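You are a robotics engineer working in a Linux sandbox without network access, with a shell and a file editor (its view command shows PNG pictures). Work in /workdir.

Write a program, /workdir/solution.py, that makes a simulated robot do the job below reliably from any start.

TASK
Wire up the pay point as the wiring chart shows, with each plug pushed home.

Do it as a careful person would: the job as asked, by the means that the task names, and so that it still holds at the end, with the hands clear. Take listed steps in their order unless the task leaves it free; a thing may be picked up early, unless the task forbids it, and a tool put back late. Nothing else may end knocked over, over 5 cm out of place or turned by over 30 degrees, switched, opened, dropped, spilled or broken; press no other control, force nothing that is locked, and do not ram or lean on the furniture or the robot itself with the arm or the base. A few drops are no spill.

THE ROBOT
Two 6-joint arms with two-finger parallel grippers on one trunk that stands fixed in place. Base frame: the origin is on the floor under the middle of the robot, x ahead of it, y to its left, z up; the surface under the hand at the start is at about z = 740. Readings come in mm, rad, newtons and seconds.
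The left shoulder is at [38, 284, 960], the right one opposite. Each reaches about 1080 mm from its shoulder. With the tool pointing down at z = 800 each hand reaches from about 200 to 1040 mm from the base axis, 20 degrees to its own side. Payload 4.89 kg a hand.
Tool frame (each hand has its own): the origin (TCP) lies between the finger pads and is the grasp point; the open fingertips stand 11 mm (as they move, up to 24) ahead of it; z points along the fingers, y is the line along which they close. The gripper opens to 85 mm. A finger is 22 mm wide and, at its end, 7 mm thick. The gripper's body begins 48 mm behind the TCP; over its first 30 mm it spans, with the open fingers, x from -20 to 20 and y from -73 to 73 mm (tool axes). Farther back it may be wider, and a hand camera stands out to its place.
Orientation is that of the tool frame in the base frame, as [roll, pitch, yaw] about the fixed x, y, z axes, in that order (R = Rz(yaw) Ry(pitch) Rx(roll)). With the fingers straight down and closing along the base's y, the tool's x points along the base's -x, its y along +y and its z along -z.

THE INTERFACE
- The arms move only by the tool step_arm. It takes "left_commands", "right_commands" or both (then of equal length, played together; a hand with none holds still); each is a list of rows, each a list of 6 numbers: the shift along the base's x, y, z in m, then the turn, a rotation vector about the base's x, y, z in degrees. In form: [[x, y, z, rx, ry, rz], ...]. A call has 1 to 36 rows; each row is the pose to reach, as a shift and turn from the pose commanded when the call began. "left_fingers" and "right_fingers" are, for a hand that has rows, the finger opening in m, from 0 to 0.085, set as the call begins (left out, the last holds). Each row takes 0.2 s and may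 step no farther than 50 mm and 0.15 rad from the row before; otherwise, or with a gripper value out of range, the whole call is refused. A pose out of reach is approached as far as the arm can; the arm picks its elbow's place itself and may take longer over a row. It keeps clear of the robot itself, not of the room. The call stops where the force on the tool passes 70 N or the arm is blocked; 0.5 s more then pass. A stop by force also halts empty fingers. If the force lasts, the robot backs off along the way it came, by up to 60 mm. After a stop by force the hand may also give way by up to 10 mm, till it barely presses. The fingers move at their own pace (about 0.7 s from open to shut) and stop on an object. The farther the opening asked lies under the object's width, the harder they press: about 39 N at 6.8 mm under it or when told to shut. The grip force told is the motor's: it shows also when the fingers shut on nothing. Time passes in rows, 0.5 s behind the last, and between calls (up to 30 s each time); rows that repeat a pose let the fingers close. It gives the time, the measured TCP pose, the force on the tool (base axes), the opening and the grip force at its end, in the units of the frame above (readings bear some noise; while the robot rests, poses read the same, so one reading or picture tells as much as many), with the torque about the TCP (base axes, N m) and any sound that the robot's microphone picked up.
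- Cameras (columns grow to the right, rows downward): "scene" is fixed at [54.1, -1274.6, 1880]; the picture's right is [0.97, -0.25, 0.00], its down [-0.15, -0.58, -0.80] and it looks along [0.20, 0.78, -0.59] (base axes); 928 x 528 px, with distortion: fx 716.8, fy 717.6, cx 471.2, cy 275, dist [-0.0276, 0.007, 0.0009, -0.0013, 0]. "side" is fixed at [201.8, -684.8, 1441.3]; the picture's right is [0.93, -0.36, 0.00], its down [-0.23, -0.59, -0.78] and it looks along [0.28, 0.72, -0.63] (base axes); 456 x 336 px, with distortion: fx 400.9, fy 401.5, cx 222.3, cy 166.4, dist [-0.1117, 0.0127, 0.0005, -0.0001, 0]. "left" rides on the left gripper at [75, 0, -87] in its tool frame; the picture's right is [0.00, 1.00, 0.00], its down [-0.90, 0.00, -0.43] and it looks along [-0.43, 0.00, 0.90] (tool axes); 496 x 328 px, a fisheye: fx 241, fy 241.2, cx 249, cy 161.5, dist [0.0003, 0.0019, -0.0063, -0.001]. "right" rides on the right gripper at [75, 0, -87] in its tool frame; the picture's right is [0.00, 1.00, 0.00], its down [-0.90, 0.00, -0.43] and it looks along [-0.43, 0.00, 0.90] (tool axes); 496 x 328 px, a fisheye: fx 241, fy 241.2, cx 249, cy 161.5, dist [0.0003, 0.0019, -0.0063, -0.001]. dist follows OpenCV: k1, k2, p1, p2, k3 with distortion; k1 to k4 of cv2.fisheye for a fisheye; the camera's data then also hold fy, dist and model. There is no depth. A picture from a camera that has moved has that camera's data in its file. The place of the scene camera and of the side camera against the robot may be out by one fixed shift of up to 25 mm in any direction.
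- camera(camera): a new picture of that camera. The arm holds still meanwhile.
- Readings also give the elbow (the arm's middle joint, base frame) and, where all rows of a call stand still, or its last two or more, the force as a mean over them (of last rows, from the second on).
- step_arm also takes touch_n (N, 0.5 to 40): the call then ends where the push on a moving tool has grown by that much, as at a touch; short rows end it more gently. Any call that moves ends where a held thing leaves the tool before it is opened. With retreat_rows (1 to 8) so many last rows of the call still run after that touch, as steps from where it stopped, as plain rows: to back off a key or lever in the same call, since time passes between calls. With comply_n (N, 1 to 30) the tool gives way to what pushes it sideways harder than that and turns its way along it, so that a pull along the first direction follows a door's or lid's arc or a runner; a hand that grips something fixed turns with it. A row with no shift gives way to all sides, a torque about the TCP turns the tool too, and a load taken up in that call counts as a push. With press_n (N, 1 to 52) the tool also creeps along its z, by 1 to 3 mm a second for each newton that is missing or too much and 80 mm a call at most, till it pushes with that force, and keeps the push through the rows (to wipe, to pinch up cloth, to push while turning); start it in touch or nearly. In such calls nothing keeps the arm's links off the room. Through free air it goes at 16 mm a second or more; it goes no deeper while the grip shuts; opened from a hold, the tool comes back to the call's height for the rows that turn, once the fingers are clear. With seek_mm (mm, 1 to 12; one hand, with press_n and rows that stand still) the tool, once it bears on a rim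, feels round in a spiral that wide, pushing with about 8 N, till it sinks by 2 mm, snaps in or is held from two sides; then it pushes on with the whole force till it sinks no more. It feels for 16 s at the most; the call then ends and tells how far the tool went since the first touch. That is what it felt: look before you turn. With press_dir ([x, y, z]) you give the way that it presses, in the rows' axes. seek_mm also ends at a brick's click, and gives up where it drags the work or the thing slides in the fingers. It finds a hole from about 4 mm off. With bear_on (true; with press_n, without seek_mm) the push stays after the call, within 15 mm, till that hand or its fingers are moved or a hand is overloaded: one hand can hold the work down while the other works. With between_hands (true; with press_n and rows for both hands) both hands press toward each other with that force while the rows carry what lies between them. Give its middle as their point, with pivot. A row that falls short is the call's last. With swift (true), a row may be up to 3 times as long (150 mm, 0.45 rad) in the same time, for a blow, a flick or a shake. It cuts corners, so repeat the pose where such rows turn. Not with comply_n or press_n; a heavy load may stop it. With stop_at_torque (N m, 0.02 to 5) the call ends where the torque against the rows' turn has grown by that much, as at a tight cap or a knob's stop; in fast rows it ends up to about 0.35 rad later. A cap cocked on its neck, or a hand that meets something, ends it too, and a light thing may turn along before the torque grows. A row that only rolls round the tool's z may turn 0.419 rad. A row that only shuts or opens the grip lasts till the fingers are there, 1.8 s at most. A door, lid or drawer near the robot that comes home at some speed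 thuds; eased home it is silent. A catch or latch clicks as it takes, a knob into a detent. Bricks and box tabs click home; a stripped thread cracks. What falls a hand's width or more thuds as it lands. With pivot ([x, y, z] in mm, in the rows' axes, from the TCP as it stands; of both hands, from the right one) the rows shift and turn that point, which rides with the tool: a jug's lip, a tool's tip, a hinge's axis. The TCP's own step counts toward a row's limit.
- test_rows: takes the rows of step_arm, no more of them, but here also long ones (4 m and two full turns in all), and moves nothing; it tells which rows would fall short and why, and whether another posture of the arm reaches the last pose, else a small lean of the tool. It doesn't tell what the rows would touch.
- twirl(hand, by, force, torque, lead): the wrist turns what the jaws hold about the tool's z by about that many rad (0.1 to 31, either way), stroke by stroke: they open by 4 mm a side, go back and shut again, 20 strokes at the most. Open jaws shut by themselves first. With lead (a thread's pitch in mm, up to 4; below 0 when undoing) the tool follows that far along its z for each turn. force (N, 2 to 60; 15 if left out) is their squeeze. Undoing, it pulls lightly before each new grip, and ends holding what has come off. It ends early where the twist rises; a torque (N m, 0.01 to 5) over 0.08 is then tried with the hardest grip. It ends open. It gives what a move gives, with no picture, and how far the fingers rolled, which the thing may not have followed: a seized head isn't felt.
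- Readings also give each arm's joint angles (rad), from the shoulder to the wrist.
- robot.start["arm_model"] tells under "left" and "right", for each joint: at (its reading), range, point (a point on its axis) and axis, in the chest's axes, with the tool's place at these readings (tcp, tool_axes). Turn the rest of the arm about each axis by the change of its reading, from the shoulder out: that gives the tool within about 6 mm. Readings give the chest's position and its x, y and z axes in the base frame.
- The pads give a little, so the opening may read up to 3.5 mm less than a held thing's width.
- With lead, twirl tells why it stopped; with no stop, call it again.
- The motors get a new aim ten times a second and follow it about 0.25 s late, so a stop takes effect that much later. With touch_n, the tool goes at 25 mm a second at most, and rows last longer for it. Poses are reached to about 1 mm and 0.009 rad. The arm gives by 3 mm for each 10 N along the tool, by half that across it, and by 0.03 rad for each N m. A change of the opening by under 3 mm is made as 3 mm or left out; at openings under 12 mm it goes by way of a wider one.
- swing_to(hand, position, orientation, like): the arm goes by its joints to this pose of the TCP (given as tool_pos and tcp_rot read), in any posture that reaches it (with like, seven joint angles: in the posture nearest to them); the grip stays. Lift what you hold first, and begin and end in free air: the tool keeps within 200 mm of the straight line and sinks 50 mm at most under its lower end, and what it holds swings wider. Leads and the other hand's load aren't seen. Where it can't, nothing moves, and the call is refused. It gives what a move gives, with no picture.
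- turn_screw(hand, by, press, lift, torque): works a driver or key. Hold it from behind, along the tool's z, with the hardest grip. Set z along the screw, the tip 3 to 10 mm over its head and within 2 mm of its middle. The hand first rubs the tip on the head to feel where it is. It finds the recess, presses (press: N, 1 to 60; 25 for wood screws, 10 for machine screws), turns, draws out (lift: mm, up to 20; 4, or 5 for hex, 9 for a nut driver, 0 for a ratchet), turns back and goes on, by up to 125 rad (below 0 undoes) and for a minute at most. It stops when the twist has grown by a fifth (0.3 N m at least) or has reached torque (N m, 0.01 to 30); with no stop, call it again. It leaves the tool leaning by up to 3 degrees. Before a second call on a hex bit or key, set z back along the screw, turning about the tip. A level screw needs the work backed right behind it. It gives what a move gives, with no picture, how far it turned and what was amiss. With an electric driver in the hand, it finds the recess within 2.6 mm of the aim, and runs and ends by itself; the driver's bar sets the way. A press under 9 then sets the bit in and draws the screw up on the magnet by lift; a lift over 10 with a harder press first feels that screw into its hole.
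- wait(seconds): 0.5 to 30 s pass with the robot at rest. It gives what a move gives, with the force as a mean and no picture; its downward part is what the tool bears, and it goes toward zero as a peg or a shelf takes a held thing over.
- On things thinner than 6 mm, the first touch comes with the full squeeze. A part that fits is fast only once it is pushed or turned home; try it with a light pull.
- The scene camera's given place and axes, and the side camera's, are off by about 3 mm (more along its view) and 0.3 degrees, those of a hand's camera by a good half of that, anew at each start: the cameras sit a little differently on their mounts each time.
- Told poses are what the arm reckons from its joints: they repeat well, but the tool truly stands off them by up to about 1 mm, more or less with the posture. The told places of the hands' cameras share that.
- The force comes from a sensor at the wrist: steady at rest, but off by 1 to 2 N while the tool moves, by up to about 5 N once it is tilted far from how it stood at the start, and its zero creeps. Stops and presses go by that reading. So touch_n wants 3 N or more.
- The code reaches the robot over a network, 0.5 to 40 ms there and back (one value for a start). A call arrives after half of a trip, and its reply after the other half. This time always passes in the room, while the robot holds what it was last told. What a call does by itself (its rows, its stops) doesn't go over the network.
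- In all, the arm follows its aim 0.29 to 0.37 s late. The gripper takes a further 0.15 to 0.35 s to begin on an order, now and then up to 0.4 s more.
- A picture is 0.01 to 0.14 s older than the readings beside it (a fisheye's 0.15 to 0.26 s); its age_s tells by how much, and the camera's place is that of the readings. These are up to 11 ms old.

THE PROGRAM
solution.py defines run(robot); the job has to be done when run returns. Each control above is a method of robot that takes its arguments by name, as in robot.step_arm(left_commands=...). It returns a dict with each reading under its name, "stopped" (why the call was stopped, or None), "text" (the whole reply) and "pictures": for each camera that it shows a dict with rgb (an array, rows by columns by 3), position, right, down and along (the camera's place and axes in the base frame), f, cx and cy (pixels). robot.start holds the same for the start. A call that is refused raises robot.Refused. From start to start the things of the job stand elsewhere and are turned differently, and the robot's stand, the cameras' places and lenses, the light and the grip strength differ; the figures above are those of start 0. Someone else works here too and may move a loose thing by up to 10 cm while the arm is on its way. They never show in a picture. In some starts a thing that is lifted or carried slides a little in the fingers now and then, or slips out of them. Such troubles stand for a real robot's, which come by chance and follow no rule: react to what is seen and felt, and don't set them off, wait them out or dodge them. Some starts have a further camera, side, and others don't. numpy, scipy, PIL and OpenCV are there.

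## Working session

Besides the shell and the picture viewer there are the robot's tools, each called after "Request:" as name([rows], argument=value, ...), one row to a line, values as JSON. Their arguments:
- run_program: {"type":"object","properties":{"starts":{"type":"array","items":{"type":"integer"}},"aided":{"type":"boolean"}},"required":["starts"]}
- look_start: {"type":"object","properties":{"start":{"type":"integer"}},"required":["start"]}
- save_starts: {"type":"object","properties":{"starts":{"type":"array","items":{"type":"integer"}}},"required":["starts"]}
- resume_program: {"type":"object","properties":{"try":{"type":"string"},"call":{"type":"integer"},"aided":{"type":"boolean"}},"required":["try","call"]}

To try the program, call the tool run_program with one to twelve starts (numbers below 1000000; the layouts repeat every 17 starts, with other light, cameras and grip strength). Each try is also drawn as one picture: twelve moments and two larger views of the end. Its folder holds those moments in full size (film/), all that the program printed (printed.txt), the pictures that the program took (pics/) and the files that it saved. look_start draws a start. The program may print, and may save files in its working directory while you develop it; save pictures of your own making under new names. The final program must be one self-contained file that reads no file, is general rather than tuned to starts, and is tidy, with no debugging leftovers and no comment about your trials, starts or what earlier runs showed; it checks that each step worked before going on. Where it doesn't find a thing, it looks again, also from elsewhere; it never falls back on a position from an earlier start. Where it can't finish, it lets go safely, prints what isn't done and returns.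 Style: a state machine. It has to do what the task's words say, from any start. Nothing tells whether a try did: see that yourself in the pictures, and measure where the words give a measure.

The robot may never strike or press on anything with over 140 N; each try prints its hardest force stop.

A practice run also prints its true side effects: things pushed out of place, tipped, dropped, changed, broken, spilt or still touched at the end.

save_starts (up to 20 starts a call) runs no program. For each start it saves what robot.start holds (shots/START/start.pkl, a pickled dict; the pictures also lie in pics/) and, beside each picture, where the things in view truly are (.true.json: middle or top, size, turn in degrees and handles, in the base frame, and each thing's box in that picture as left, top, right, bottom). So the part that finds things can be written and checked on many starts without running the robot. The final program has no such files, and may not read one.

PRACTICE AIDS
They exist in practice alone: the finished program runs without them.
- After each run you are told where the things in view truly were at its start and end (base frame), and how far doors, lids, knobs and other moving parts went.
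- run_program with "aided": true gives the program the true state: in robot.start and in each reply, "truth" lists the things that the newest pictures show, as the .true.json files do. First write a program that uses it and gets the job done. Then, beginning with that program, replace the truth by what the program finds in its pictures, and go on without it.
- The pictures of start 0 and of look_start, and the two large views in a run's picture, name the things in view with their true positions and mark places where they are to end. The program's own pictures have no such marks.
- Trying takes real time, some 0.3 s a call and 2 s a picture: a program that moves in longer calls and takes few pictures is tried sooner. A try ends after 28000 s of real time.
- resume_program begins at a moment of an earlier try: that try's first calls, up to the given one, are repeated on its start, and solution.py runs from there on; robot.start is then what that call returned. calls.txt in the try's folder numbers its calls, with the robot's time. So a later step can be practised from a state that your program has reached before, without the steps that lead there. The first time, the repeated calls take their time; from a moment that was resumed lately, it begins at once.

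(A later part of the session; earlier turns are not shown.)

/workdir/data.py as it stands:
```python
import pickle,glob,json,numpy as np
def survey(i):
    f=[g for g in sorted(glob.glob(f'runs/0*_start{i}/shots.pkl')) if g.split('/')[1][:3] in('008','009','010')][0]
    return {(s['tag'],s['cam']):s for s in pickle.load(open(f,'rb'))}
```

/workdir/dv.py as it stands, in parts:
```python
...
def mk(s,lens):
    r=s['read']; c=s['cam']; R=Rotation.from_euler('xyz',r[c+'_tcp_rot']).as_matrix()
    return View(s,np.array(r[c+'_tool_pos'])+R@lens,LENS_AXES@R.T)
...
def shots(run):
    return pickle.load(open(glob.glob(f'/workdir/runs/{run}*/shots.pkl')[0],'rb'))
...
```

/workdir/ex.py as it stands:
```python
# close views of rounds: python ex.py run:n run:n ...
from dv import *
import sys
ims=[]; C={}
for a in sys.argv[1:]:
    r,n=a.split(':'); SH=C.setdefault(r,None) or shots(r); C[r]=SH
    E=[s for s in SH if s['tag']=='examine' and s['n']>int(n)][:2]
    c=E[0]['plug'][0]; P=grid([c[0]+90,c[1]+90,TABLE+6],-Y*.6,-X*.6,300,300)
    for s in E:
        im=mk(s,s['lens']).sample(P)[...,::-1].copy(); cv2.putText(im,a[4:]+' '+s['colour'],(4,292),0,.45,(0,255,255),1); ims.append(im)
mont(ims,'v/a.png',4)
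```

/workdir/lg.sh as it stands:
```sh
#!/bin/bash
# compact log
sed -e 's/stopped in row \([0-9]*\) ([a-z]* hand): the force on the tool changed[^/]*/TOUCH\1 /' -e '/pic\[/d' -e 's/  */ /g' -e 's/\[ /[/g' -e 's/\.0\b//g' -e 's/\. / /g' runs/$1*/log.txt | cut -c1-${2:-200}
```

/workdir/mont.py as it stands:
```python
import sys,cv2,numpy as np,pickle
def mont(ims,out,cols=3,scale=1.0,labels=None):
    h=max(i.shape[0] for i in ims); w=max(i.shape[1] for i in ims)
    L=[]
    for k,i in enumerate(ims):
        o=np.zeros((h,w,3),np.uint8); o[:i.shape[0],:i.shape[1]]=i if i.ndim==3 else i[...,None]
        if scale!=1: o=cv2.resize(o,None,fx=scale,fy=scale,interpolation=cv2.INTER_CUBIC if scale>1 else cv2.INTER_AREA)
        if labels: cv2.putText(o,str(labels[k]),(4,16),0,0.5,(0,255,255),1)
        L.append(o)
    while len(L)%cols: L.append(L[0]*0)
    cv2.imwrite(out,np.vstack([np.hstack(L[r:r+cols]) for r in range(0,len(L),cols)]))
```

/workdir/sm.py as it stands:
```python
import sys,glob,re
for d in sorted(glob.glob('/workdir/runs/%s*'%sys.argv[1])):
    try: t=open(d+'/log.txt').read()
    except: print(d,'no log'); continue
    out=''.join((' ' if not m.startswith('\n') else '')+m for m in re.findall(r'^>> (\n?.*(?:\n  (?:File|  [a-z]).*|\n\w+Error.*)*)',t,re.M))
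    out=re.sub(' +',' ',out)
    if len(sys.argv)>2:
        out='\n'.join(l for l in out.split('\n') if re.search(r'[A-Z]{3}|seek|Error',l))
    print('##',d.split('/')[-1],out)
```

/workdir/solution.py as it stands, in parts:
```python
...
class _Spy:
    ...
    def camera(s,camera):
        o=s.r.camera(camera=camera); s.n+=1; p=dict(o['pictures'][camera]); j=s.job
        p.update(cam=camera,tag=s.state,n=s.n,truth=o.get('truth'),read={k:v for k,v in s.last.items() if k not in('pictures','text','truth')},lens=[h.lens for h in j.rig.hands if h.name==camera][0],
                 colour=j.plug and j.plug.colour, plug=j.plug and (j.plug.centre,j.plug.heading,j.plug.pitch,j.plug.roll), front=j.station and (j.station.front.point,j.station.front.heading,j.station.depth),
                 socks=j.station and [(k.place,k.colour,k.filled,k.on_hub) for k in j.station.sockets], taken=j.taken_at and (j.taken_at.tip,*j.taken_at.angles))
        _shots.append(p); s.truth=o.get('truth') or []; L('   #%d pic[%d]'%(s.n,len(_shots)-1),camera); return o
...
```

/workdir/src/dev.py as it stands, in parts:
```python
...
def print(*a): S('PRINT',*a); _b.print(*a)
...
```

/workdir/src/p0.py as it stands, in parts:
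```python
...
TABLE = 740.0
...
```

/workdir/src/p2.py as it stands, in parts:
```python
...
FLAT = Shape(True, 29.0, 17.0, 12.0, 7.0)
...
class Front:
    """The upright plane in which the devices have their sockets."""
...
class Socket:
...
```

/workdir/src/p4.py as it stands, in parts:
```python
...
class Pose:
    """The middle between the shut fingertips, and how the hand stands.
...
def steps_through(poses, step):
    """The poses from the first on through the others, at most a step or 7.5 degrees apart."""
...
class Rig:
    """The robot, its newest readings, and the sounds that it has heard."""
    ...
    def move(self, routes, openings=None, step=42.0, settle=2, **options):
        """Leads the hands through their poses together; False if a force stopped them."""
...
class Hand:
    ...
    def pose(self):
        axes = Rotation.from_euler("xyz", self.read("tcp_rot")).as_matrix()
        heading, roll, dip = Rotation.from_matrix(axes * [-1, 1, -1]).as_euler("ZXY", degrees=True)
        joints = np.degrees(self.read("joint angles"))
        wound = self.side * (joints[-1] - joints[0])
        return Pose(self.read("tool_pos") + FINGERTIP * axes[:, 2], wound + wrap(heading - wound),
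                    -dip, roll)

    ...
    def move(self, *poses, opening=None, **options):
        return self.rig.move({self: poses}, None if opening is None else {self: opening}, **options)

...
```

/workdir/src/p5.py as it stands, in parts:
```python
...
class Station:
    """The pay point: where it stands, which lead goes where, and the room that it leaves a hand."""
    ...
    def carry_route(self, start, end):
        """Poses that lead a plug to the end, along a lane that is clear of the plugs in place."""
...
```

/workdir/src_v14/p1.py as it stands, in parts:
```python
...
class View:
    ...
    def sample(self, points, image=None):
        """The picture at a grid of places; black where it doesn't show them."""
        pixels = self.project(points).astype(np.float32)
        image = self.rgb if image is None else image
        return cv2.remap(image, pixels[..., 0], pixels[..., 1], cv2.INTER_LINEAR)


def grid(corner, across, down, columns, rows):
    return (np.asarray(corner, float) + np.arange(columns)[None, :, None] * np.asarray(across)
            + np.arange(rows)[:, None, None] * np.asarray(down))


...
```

View /workdir/v/a.png

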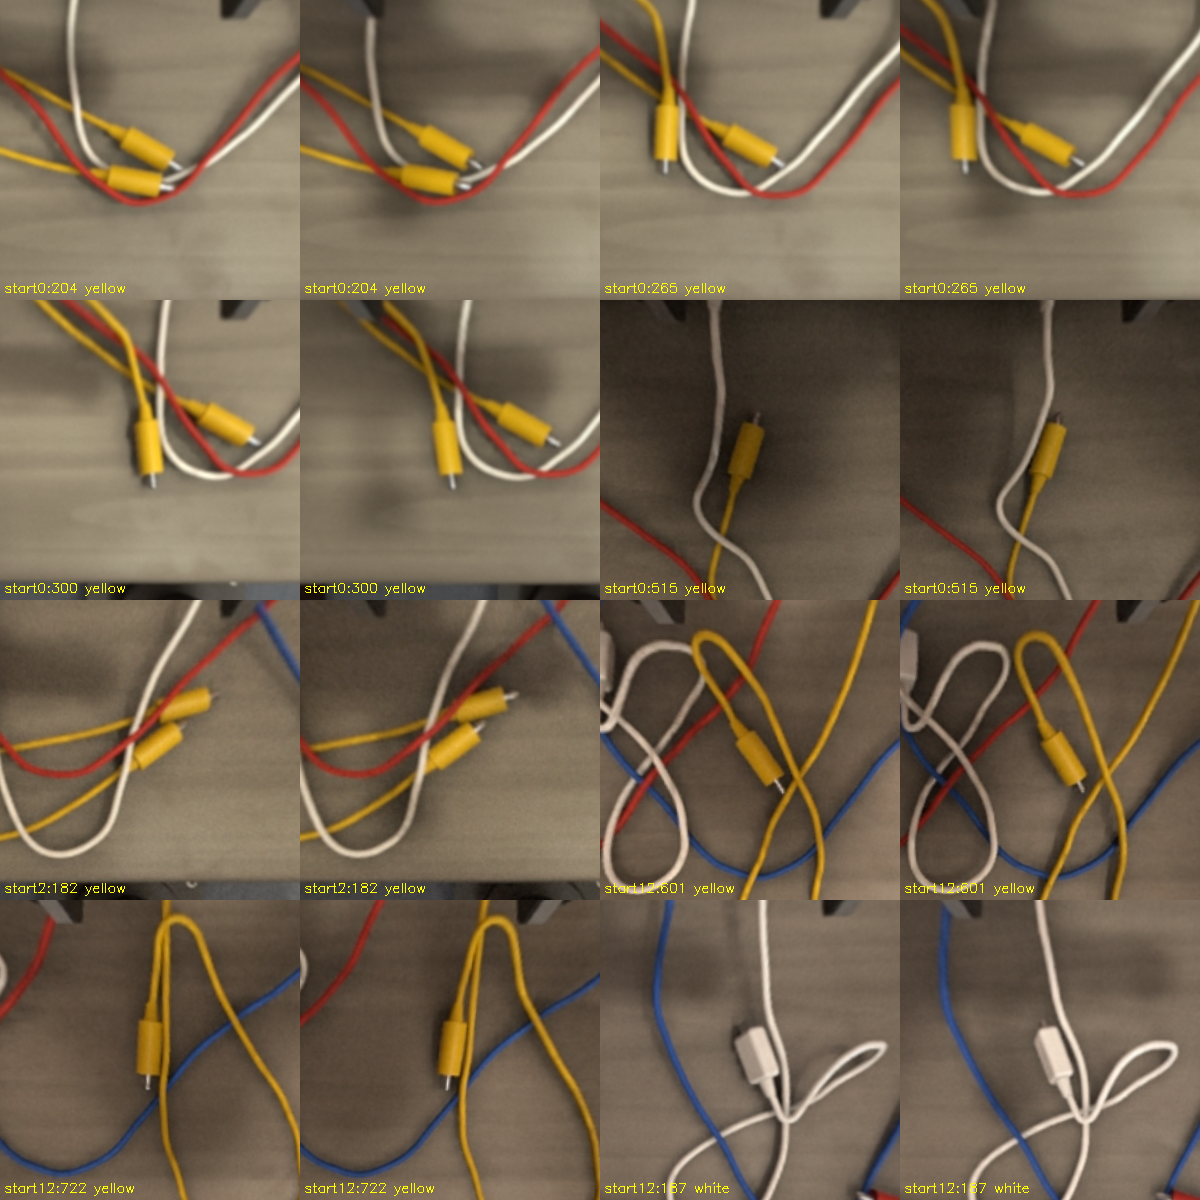

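```bash
cd /workdir; cat > sc.py <<'E'
import cv2,numpy as np
COL=dict(b=(255,0,0),r=(0,0,220),y=(0,170,230),w=(110,110,110))
def scatter(panels,path='v/a.png',S=330):
    ims=[]
    for title,(x0,x1,y0,y1,sx,sy),pts in panels:
        im=np.full((S,S,3),255,'u1'); P=lambda x,y:(int((x-x0)/(x1-x0)*S),int((y1-y)/(y1-y0)*S))
        for x in np.arange(np.ceil(x0/sx)*sx,x1,sx): cv2.line(im,P(x,y0),P(x,y1),(0,0,0) if abs(x)<1e-9 else (215,)*3)
        for y in np.arange(np.ceil(y0/sy)*sy,y1,sy): cv2.line(im,P(x0,y),P(x1,y),(0,0,0) if abs(y)<1e-9 else (215,)*3)
        for x,y,c,good in pts: cv2.circle(im,P(x+np.random.uniform(-.01,.01)*(x1-x0),y),2,COL[c],-1 if good else 1)
        cv2.putText(im,title,(3,12),0,.4,(0,100,0),1); ims.append(im)
    cv2.imwrite(path,np.hstack(ims))
E
python - <<'E'
import pickle; from sc import *
R=[r for r in pickle.load(open('r11.pkl','rb')) if not r[2]]
scatter([('pitch (10)',(-30,30,-30,30,10,10),[(r[3],r[5],r[1],r[8]>.82) for r in R]),('raised (2)',(-2,14,-4,14,2,2),[(r[4],r[6],r[1],r[8]>.82) for r in R]),('gain (.02) vs pitch',(-30,30,-.02,.1,10,.02),[(r[3],r[8]-r[9],r[1],r[8]>.82) for r in R])])
for c in 'bryw':
    G=[r for r in R if r[1]==c and r[8]>.82 and r[3]==0 and r[4]<1]
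    print(c,len(G),'pitch %.1f %.1f'%(np.mean([r[5] for r in G]),np.std([r[5] for r in G])),'z %.1f %.1f'%(np.mean([r[6] for r in G]),np.std([r[6] for r in G])))
E
```

```text
b 33 pitch -2.2 2.8 z 0.2 0.5
r 23 pitch -0.0 2.5 z 0.2 0.6
y 30 pitch 0.8 3.2 z 0.3 0.7
w 35 pitch -4.0 2.1 z -0.2 1.0
```

View /workdir/v/a.png

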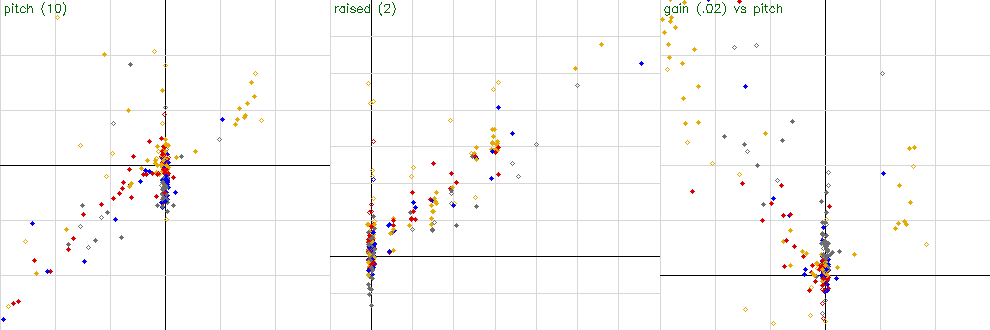

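```bash
cd /workdir; L() { ./lg.sh $1 130 | awk -v a=$2 '/^#[0-9]+ t/{n=substr($1,2)+0} n==a' | awk '/== insert/,/>> ins/' | sed -E 's/ t[0-9]+ r[0-9.]+ . [0-9]+//; s/ w [0-9.]+//' | cut -c1-100; }; L 015_start3 186; L 015_start0 869; L 015_start16 174
```

```text
== insert t393 real710
 #209 [466.7 -270.8 777 ] [-0.1 20.2 -0 ] F [1 -0 -1.] ([469, -271, 782], -90, 98) stops so far: 1, 
 #210 [473.6 -270.4 776.1] [0 20.1 -0 ] F [0 1 -2.] ([476, -271, 781], -90, 98) stops so far: 1, the
 #211 [475.6 -270.6 776.3] [0.2 19.9 -0 ] F [1 0 -1.] ([475, -271, 781], -90, 102) stops so far: 1, 
 #212 [481.6 -269.9 771.1] [0.3 18.5 0 ] F [-26 0 1.] ([480, -270, 776], -90, 105) stops so far: 1, 
 #213 [483.3 -269.9 769.7] [0.3 18.7 0 ] F [-26 -0 5.] ([481, -270, 775], -90, 108) stops so far: 1,
 #214 [483.4 -269.9 769.8] [0.3 18.3 0 ] F [-27 -0 -2.] ([481, -270, 775], -90, 108) stops so far: 1
 #215 [483.4 -270.1 769.9] [0.3 17.8 -0 ] F [-28 2 -9.] ([481, -270, 776], -89, 107) stops so far: 1
 #216 [483.6 -269.9 770.6] [0.3 17.5 0 ] F [-25 2 -14.] ([481, -270, 776], -89, 106) stops so far: 1
 #217 [486.4 -270.2 773.3] [0.3 17.4 -0 ] F [-24 2 -16.] ([481, -270, 778], -89, 101) stops so far: 
 #218 [486.8 -270.2 773.6] [0.3 17.6 0 ] F [-28 2 -7.] ([481, -270, 778], -89, 100) stops so far: 1,
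 #219 [487.1 -270.2 773.5] [0.3 18 -0 ] F [-29 2 0.] ([481, -270, 778], -89, 100) stops so far: 1, t
 #220 [489.9 -270.2 773.5] [0.1 17.1 -0.1] F [-4 -1 4.] ([481, -270, 779], -90, 99) stops so far: 2,
 #221 [456.1 -270 772.3] [0.2 17.5 -0.1] F [2 -0 -0.] ([447, -270, 778], -89, 99) stops so far: 2, t
>> ins 30 SW SW SW SW SW SW SW SW 40 -
== insert t1640 real2937
 #891 [465.3 -319.7 777 ] [-0.3 12.2 -0 ] F [-3 0 -0.] ([466, -320, 781], -90, 90) 
 #892 [469.8 -319.7 776.7] [-0.3 11.9 -0 ] F [-5 0 -1.] ([470, -320, 781], -90, 90) TOUCH5 
 #893 [473.4 -319.5 775.7] [0.2 11.1 -0.1] F [-7 0 -0.] ([474, -319, 780], -90, 91) TOUCH11 
 #894 [475.1 -319.1 773.5] [0.1 10.3 -0.1] F [-29 -0 7.] ([475, -319, 778], -90, 90) 
 #895 [475.4 -319.3 771.8] [0.1 10.5 -0.2] F [-28 -1 9.] ([475, -319, 777], -90, 89) 
 #896 [475.4 -319.2 771.9] [0.1 9.9 -0.1] F [-29 -0 3.] ([475, -319, 777], -90, 90) 
 #897 [475.5 -319 772.6] [0.1 9.7 0 ] F [-27 0 -4.] ([475, -319, 777], -90, 90) 
 #898 [475.3 -318.7 773.2] [0.2 9.3 0 ] F [-28 0 -8.] ([475, -319, 778], -90, 90) 
 #899 [475.5 -318.9 774.8] [0.3 9.1 -0 ] F [-27 -0 -11.] ([475, -319, 779], -90, 91) 
 #900 [475.5 -318.9 774.7] [0.2 9.4 -0 ] F [-29 0 -4.] ([475, -319, 779], -90, 90) 
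 #901 [475.6 -318.8 774.5] [0.1 9.9 -0.1] F [-29 -1 3.] ([475, -319, 779], -90, 90) 
 #902 [487.1 -318.9 771.7] [0.9 8.8 0.2] F [-11 -0 2.] ([474, -319, 778], -89, 90) TOUCH17 
 #903 [454.2 -318.1 772 ] [0.8 8.7 0.3] F [-1 0 -0.] ([441, -318, 778], -90, 90) 
>> ins 30 SW SW SW SW SW SW SW SW 40 -
== insert t337 real592
 #197 [567.7 -71.8 780.3] [0 -1.1 -0.2] F [-0 0 -0.] ([572, -72, 784], -90, 77) 
 #198 [571.5 -72.4 779.2] [0 -1.2 -0.2] F [-0 0 -0.] ([576, -72, 783], -90, 77) TOUCH5 
 #199 [574.3 -71.5 780 ] [0.6 -1.9 -0.1] F [1 -0 -0.] ([575, -71, 788], -90, 63) TOUCH10 
 #200 [576.9 -71.1 778.8] [0.7 -3.7 -0.2] F [-29 -1 8.] ([578, -71, 786], -89, 61) 
 #201 [577.1 -70.8 775.9] [0.7 -3.7 -0.1] F [-29 -0 8.] ([578, -71, 783], -89, 61) 
 #202 [577.2 -70.8 775.9] [0.7 -3.9 -0.1] F [-26 0 2.] ([578, -71, 783], -89, 60) 
 #203 [577.2 -70.8 776.1] [0.8 -4.4 -0.1] F [-28 1 -4.] ([578, -71, 784], -89, 60) 
 #204 [584.9 -71.4 782.6] [0.8 -3.6 -0.1] F [-23 0 3.] ([588, -71, 794], -92, 24) 
 #205 [586.3 -71.9 783.2] [0.7 -3.9 -0.3] F [-28 -2 -2.] ([589, -72, 795], -86, 21) 
 #206 [586.3 -71.9 783.1] [0.7 -3.8 -0.4] F [-28 -4 4.] ([589, -72, 795], -86, 21) 
 #207 [586.5 -71.9 781.4] [0.7 -3.7 -0.4] F [-29 -4 9.] ([589, -72, 793], -85, 21) 
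 #208 [587.7 -71.8 781.2] [0.2 -2.7 -0.5] F [-7 -2 4.] ([590, -72, 793], -85, 19) stops so far: 1, t
 #209 [554.5 -72.1 780 ] [0.3 -2.9 -0.4] F [1 -0 0.] ([556, -72, 792], -85, 19) stops so far: 1, the
>> ins 30 SW SW SW SW SW SW SW SW 40 -
```

```bash
cd /workdir; cat > ov.py <<'E'
# overview maps: python ov.py run:lo:hi[:every] ...
from dv import *
import sys
ims=[]
for arg in sys.argv[1:]:
    r,lo,hi,*k=arg.split(':'); SH=shots(r); ov=[s for s in SH if s['tag']=='find']; last=-99; part=[]
    for a,b in zip(ov[::2],ov[1::2]):
        first=a['n']-last>5; last=a['n']
        if not(int(lo)<=a['n']<=int(hi) and first): continue
        f=a['front'][0]; mid=np.mean([k[0] for k in a['socks'] if k[3]],0)
        P=grid([f[0]+10,mid[1]+400,TABLE+4],-Y*2.1,-X*2.1,380,170)
        A,B=mk(a,a['lens']),mk(b,b['lens'])
        im=np.where((P[...,1]>(A.origin[1]+B.origin[1])/2)[...,None],A.sample(P),B.sample(P))[...,::-1].copy()
        cv2.putText(im,'%s #%d'%(r[9:],a['n']),(4,164),0,.5,(0,255,255),1); part.append(im)
    ims+=part[::int(k[0]) if k else 1]
mont(ims[:20],'v/ov.png',4)
E
python ov.py 015_start9:0:260 015_start11:160:250 015_start16:110:180; python sm.py 015_start9 | sed -n 2,12p | sed -E 's/err\([^ ]* [^ ]* //; s/t[0-9]+ //' | cut -c1-190
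```

```text
#16 blue (490,-145,130) 1.2 ->dev 0.89 pitch0 R BODY d17 o33 (-51,12,0) c0.5 w16.9 z1.5 LAY (494,-146) (448,-114) at (449,-117,4,-80,12,0) w16.9
#39 blue (452,-175,130) 1.2 ->hub 0.89 pitch0 R ready d16 o24 (129,12,-6) c2.1 w17.6 z3.7 inhand(1.5,0.7,-0.2) 1,0 ins 30* z1,-1
#65 blue (467,41,110) 1.1 ->dev 0.83 pitch2 R PINCH d41 o20 (-62,0,0) c2.1 w7.2 z-1.1 LAY (471,37) (430,78) at (435,51,3,-80,0,0) w7.2
#87 blue (433,99,120) 1.1 ->dev 0.88 pitch0 R ready d16 o33 (122,12,0) c0.5 w16.9 z1.3 inhand(2.5,-0.1,0.2) 0,5 ins 30 seek 30* z0,0
#116 red (334,-130,100) 1.3 ->dev 0.87 pitch0 L ready d15 o30 (101,12,0) c0.5 w13.7 z2.6 inhand(0.6,-0.2,-0.5) 0,0 ins 30* z0,0
#142 red (464,-61,-20) 1.1 ->hub 0.85 pitch0 R BODY d28 o30 (-13,0,0) c1.4 back w2.5 z3.1 PRINT Setback: the fingers shut to 2 mm at the red plug
#162 yellow (439,33,-60) 1.1 ->hub 0.80 pitch0 R PINCH d52 o20 (-61,0,0) c2.3 w2.9 z-1.1 LAY (434,38) (403,-25) at (385,7,2,-61,0,0) w2.9
#183 white (437,135,-120) 1.1 ->dev 0.82 pitch0 L ready d16 o33 (-119,12,0) c0.5 w16.9 z2.2 inhand(-1.5,0.1,-0.0) -1,0 ins 30* z0,1
#210 white (395,159,-120) 1.1 ->hub 0.82 pitch0 L ready d16 o33 (-118,12,0) c0.5 w17.3 z2.5 BIAS-12 inhand(-0.1,0.3,2.9) -1,-13 ins 30 seek 30 SW SW* z3,-9
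#240 yellow (439,-13,-30) 1.2 ->hub 0.84 pitch0 R ready d15 o30 (-32,12,0) c0.5 w13.7 z1.7 inhand(1.5,0.8,-0.2) 0,0 ins 30* z0,0
#266 yellow (421,-159,-80) 1.2 ->dev 0.85 pitch0 R ready d15 o30 (-80,12,0) c0.5 w13.7 z1.7 inhand(1.7,0.6,-0.3) -1,0 ins 30* z0,0
```

View /workdir/v/ov.png

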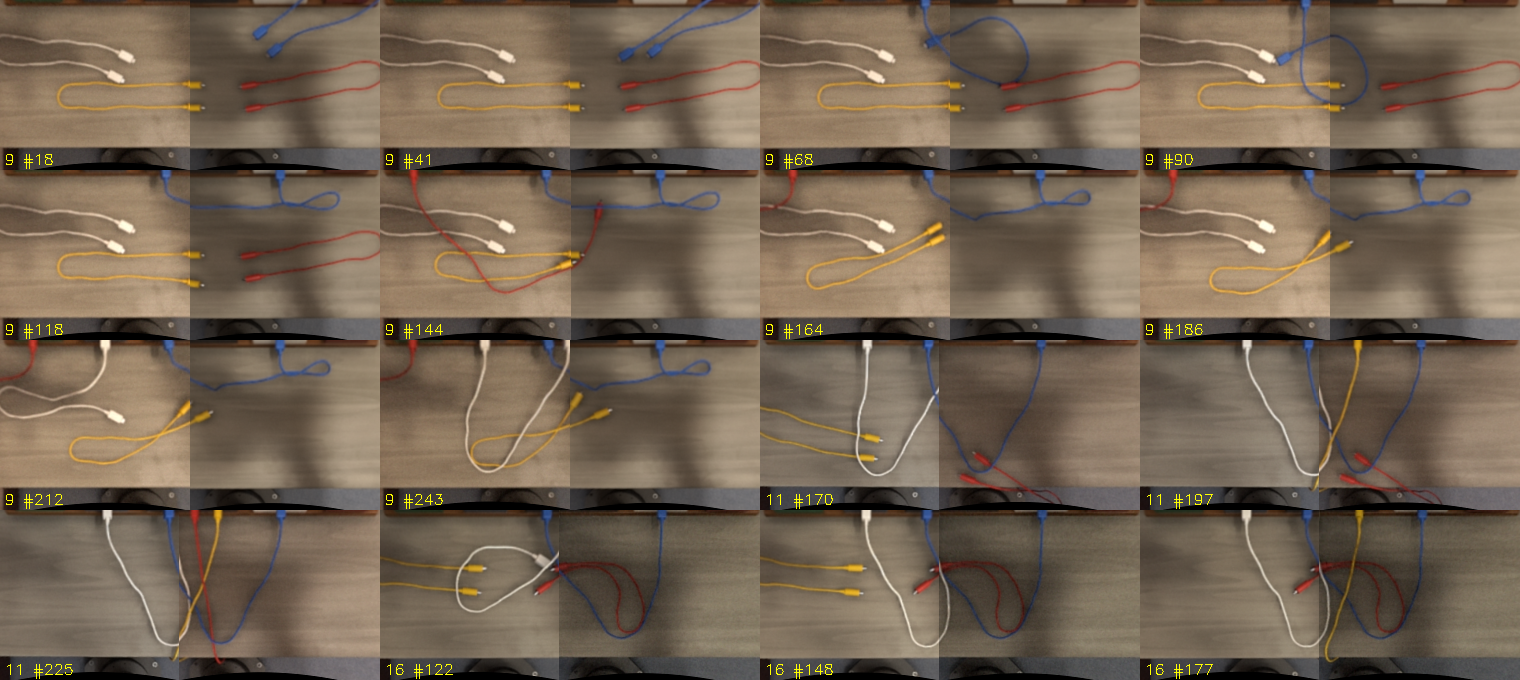

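```bash
cd /workdir; cat > rd.sh <<'E'
#!/bin/bash
# calls lo..hi of a run
./lg.sh $1 400 | awk -v a=$2 -v b=$3 '/^ #[0-9]+ t/{n=substr($1,2)+0} n>=a && n<=b' | grep -vE "^ fit|^ test|^$" | sed -E 's/ t[0-9]+ r[0-9.]+//; s/stops so far[^/]*//; s/real[0-9]+//' | cut -c1-${4:-130}
E
chmod +x rd.sh; ./rd.sh 015_start9 150 163; ./rd.sh 015_start16 160 167; python - <<'E'
from dv import *
for r,lo,hi,c in(('015_start9',150,166,'red'),('015_start16',157,178,'yellow'),('015_start11',205,226,'red')):
    for s in shots(r):
        if lo<=s['n']<=hi: print(r,s['n'],s['tag'],[(np.round(t['centre']).astype(int).tolist()) for t in s['truth'] if t['name'].startswith(c)])
E
python ex.py 015_start9:142 2>&1 | tail -1
```

```text
 #150 r 5 [489.3 -13.1 825.1] [-0.5 -0.1 0 ] F [0 0 -0.] w 85.3 
 #152 r 4 [429.7 -61.7 825.1] [-0 -0.1 0 ] F [0 0 -0.] w 85.3 
>> 0.85 err(-1.2,-1.7,-0) -0 pitch0
== choose t288 
>> R BODY d28 o30 (-13,0,0) c1.4 back 
== grasp t288 
 #155 r 7 [460.8 -55.6 785.1] [-13.2 0 -0 ] F [0 0 -0.] w 29.5 
 #157 r 10 [461.2 -56 747 ] [-13.7 -0 0 ] F [0 1 1.] w 29.9 ([475, -60, 747], -104, 90) 
 #158 r 8 [461.3 -55.8 741.7] [-13.7 -0 0.1] F [0 0 2.] w 29.9 ([473, -67, 747], -113, 90) TOUCH6 
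 #159 r 3 [461.4 -55.6 742.9] [-13.7 -0.1 0 ] F [0 0 0.] w 29.9 ([473, -67, 747], -113, 90) 
 #160 r 2 [461.2 -56.3 743.1] [-13.7 -0 0.2] F [1 2 0.] w 2.5 
>> w2.5 z3.1
>> PRINT Setback: the fingers shut to 2 mm at the red plug
== recover t299 
 #161 r 2 [461.2 -56.4 743 ] [-13.7 -0 -0.3] F [0 0 0.] w 10.4 
 #162 r 6 [461 -56.7 788.1] [-13.7 -0 -0.3] F [-0 -0 -1.] w 10.4 
== find t307 
 #163 both 11 [385 170.3 1020 ] [-0.1 -0 -0.1] F [0 0 0.] w 85.3 
>> 
#162 t310 yellow (439,33,-60) 1.1 ->hub 
== examine t310 
 #161 l 10 [489.3 154.4 749.2] [-91.6 12.2 -0.1] F [-1 0 1.] w 30 ([490, 151, 747], 179, 90) 
 #162 l 7 [489.8 152.8 741.1] [-91.6 12.2 -0.1] F [-0 0 0.] w 30 ([490, 151, 747], 179, 90) TOUCH6 
 #163 l 3 [489.8 153.2 742.3] [-91.6 12.2 -0.1] F [-1 0 0.] w 30 ([490, 151, 747], 179, 90) 
 #164 l 2 [489.9 153.2 742.2] [-91.6 11.8 0.2] F [-1 0 0.] w 13.6 ([490, 151, 747], 178, 90) 
>> w13.6 z2.2
== carry t266 
>> BIAS-13
 #165 l 24 [551.7 -116.6 780.5] [0.4 -1.2 -0 ] F [-1 0 -0.] w 13.6 ([555, -117, 785], -90, 77) heard: thud
>> HEARD carry #165 ['heard: thud']
 #166 l 1 [551.6 -116.7 780.6] [0.4 -1.2 -0 ] F [-1 0 -0.] w 13.6 ([555, -117, 785], -90, 77) 
>> inhand(2.1,-0.3,2.6) 0,-13
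== insert t284 
015_start9 151 examine [[381, 137, 751], [535, 315, 782], [476, -58, 747]]
015_start9 153 examine [[381, 137, 751], [535, 315, 782], [476, -58, 747]]
015_start9 156 grasp [[381, 137, 751], [535, 315, 782], [476, -58, 747]]
015_start9 164 find [[487, 514, 750], [534, 316, 782], [531, 686, 645]]
015_start9 165 find [[487, 514, 750], [534, 316, 782], [531, 686, 645]]
015_start16 157 examine [[481, 312, 742], [439, 158, 747], [490, 151, 747]]
015_start16 160 grasp [[481, 312, 742], [439, 158, 747], [490, 151, 747]]
015_start16 167 insert [[336, -38, 680], [228, 29, 444], [555, -117, 785]]
015_start16 177 find [[362, -65, 686], [285, -54, 451], [584, -116, 783]]
015_start16 178 find [[364, -64, 686], [299, -52, 450], [584, -116, 783]]
015_start11 206 examine [[232, -225, 691], [269, -87, 748], [310, -116, 747]]
015_start11 209 grasp [[232, -225, 691], [269, -87, 748], [310, -116, 747]]
015_start11 215 insert [[298, -115, 674], [258, -167, 428], [503, -72, 785]]
015_start11 225 find [[311, -96, 683], [246, -104, 444], [534, -72, 783]]
015_start11 226 find [[311, -96, 683], [246, -103, 444], [534, -72, 783]]
```

View /workdir/runs/015_start9/film.png

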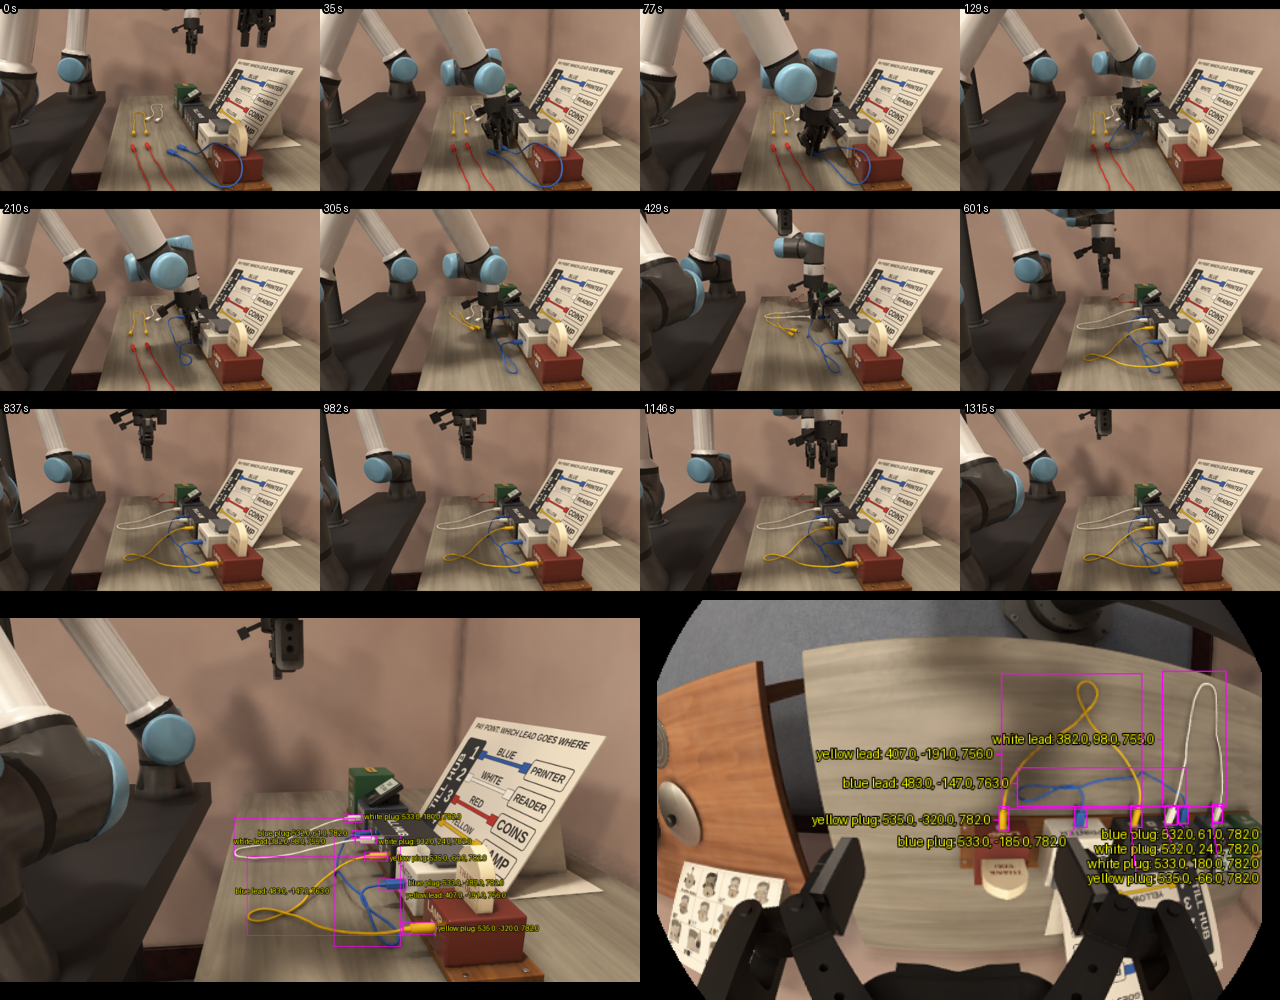

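```bash
cd /workdir; grep -E "^ *(159|160|164|165)\b" runs/015_start9/calls.txt runs/015_start16/calls.txt | cut -c1-220; cat src/p0.py src/p1.py src/p2.py src/p3.py src/p4.py src/p5.py > solution.py; cat >> solution.py <<'E'
def run(robot):
    rig=Rig(robot); hand=rig.hands[0]; front=Front(np.array([600.,0,782]),0.)
    st=Station(front,[Socket(np.array([600.,-50,782]),FLAT,on_hub=True)],306.)
    end=Pose(np.array([551.7,-116.6,780.5]),0,12)
    steps=steps_through([hand.pose]+st.carry_route(hand.pose,end),20); ims=[]
    for i in range(0,len(steps),2):
        hand.move(*steps[i:i+2],step=20,touch_n=10,settle=0)
        o=robot.camera(camera='scene'); im=o['pictures']['scene']['rgb']; ims.append(im[100:400,300:700,::-1])
        print(i,hand.pose.tip.round(),round(hand.pose.heading),[np.round(t['centre']).tolist() for t in o['truth'] if t['name']=='yellow plug'],[l for l in rig.readings['text'].split('\n') if 'heard' in l])
    ims=(ims+[ims[-1]]*12)[:12]
    cv2.imwrite('seq.png',np.vstack([np.hstack(ims[k:k+4]) for k in(0,4,8)]))
E
```

```text
runs/015_start9/calls.txt:159 297.4 s step_arm
runs/015_start9/calls.txt:160 299.1 s step_arm
runs/015_start9/calls.txt:164 309.5 s camera
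runs/015_start9/calls.txt:165 309.6 s camera
runs/015_start16/calls.txt:159 259.3 s step_arm
runs/015_start16/calls.txt:160 259.3 s camera
runs/015_start16/calls.txt:164 266.4 s step_arm
runs/015_start16/calls.txt:165 283.5 s step_arm
```

Request:
resume_program(try="015_start16", call=164, aided=true)

```text
start 16: the program ran to its end; ended at 290 s after 22 calls; force stops 0; side effects: pay yellow lead b is still touched; picture: runs/016_start16/film.png
truly, at the start (base frame, mm): blue lead middle [470.0, -353.0, 742.0]; blue plug middle [513.0, -201.0, 746.0], turned -24.0 degrees; blue plug middle [557.0, -220.0, 746.0], turned -24.0 degrees; white lead middle [506.0, 174.0, 743.0]; white plug middle [464.0, 38.0, 746.0], turned 147.0 degrees; white plug middle [504.0, 12.0, 746.0], turned 147.0 degrees; red lead middle [402.0, -222.0, 742.0]; red plug middle [420.0, -63.0, 747.0], turned -15.0 degrees; red plug middle [467.0, -75.0, 747.0], turned -15.0 degrees; yellow lead middle [482.0, 317.0, 742.0]; yellow plug middle [440.0, 163.0, 747.0], turned 173.0 degrees; yellow plug middle [488.0, 157.0, 747.0], turned 173.0 degrees; wiring chart middle [875.0, -84.0, 873.0], turned -91.0 degrees
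truly, at the end (base frame, mm): blue lead middle [443.0, -133.0, 757.0]; blue plug middle [583.0, 16.0, 782.0], turned -90.0 degrees; blue plug middle [583.0, -235.0, 782.0], turned -90.0 degrees; white lead middle [437.0, 22.0, 757.0]; white plug middle [583.0, -28.0, 782.0], turned -90.0 degrees; white plug middle [583.0, 130.0, 782.0], turned -90.0 degrees; red lead middle [450.0, -130.0, 742.0]; red plug middle [450.0, 11.0, 747.0], turned 36.0 degrees; red plug middle [490.0, -27.0, 747.0], turned 14.0 degrees; yellow lead middle [363.0, -53.0, 679.0]; yellow plug middle [353.0, -66.0, 444.0], turned 160.0 degrees; yellow plug middle [553.0, -117.0, 785.0], turned -90.0 degrees; wiring chart middle [875.0, -84.0, 873.0], turned -91.0 degrees
0 [490. 153. 776.] -92 [[439.0, 158.0, 747.0], [490.0, 151.0, 781.0]] []
2 [489. 154. 810.] -92 [[439.0, 158.0, 747.0], [489.0, 152.0, 815.0]] []
4 [492. 133. 809.] -85 [[439.0, 157.0, 747.0], [492.0, 131.0, 814.0]] []
6 [494.  96. 810.] -72 [[435.0, 149.0, 747.0], [494.0, 94.0, 815.0]] []
8 [498.  56. 810.] -59 [[430.0, 141.0, 747.0], [499.0, 55.0, 815.0]] []
10 [500.  18. 810.] -45 [[397.0, 105.0, 747.0], [502.0, 17.0, 814.0]] []
12 [503. -20. 810.] -33 [[358.0, 84.0, 747.0], [505.0, -21.0, 815.0]] []
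14 [506. -59. 810.] -20 [[354.0, 84.0, 747.0], [508.0, -60.0, 814.0]] []
16 [508. -97. 810.] -7 [[384.0, -68.0, 455.0], [511.0, -97.0, 815.0]] []
18 [ 524. -117.  800.] 0 [[377.0, -84.0, 450.0], [526.0, -117.0, 805.0]] []
20 [ 551. -117.  780.] 0 [[348.0, -60.0, 442.0], [553.0, -117.0, 785.0]] []
```

```bash
cd /workdir; ls runs/016_start16
```

```text
calls.txt
film
film.png
pics
printed.txt
seq.png
solution.py
```

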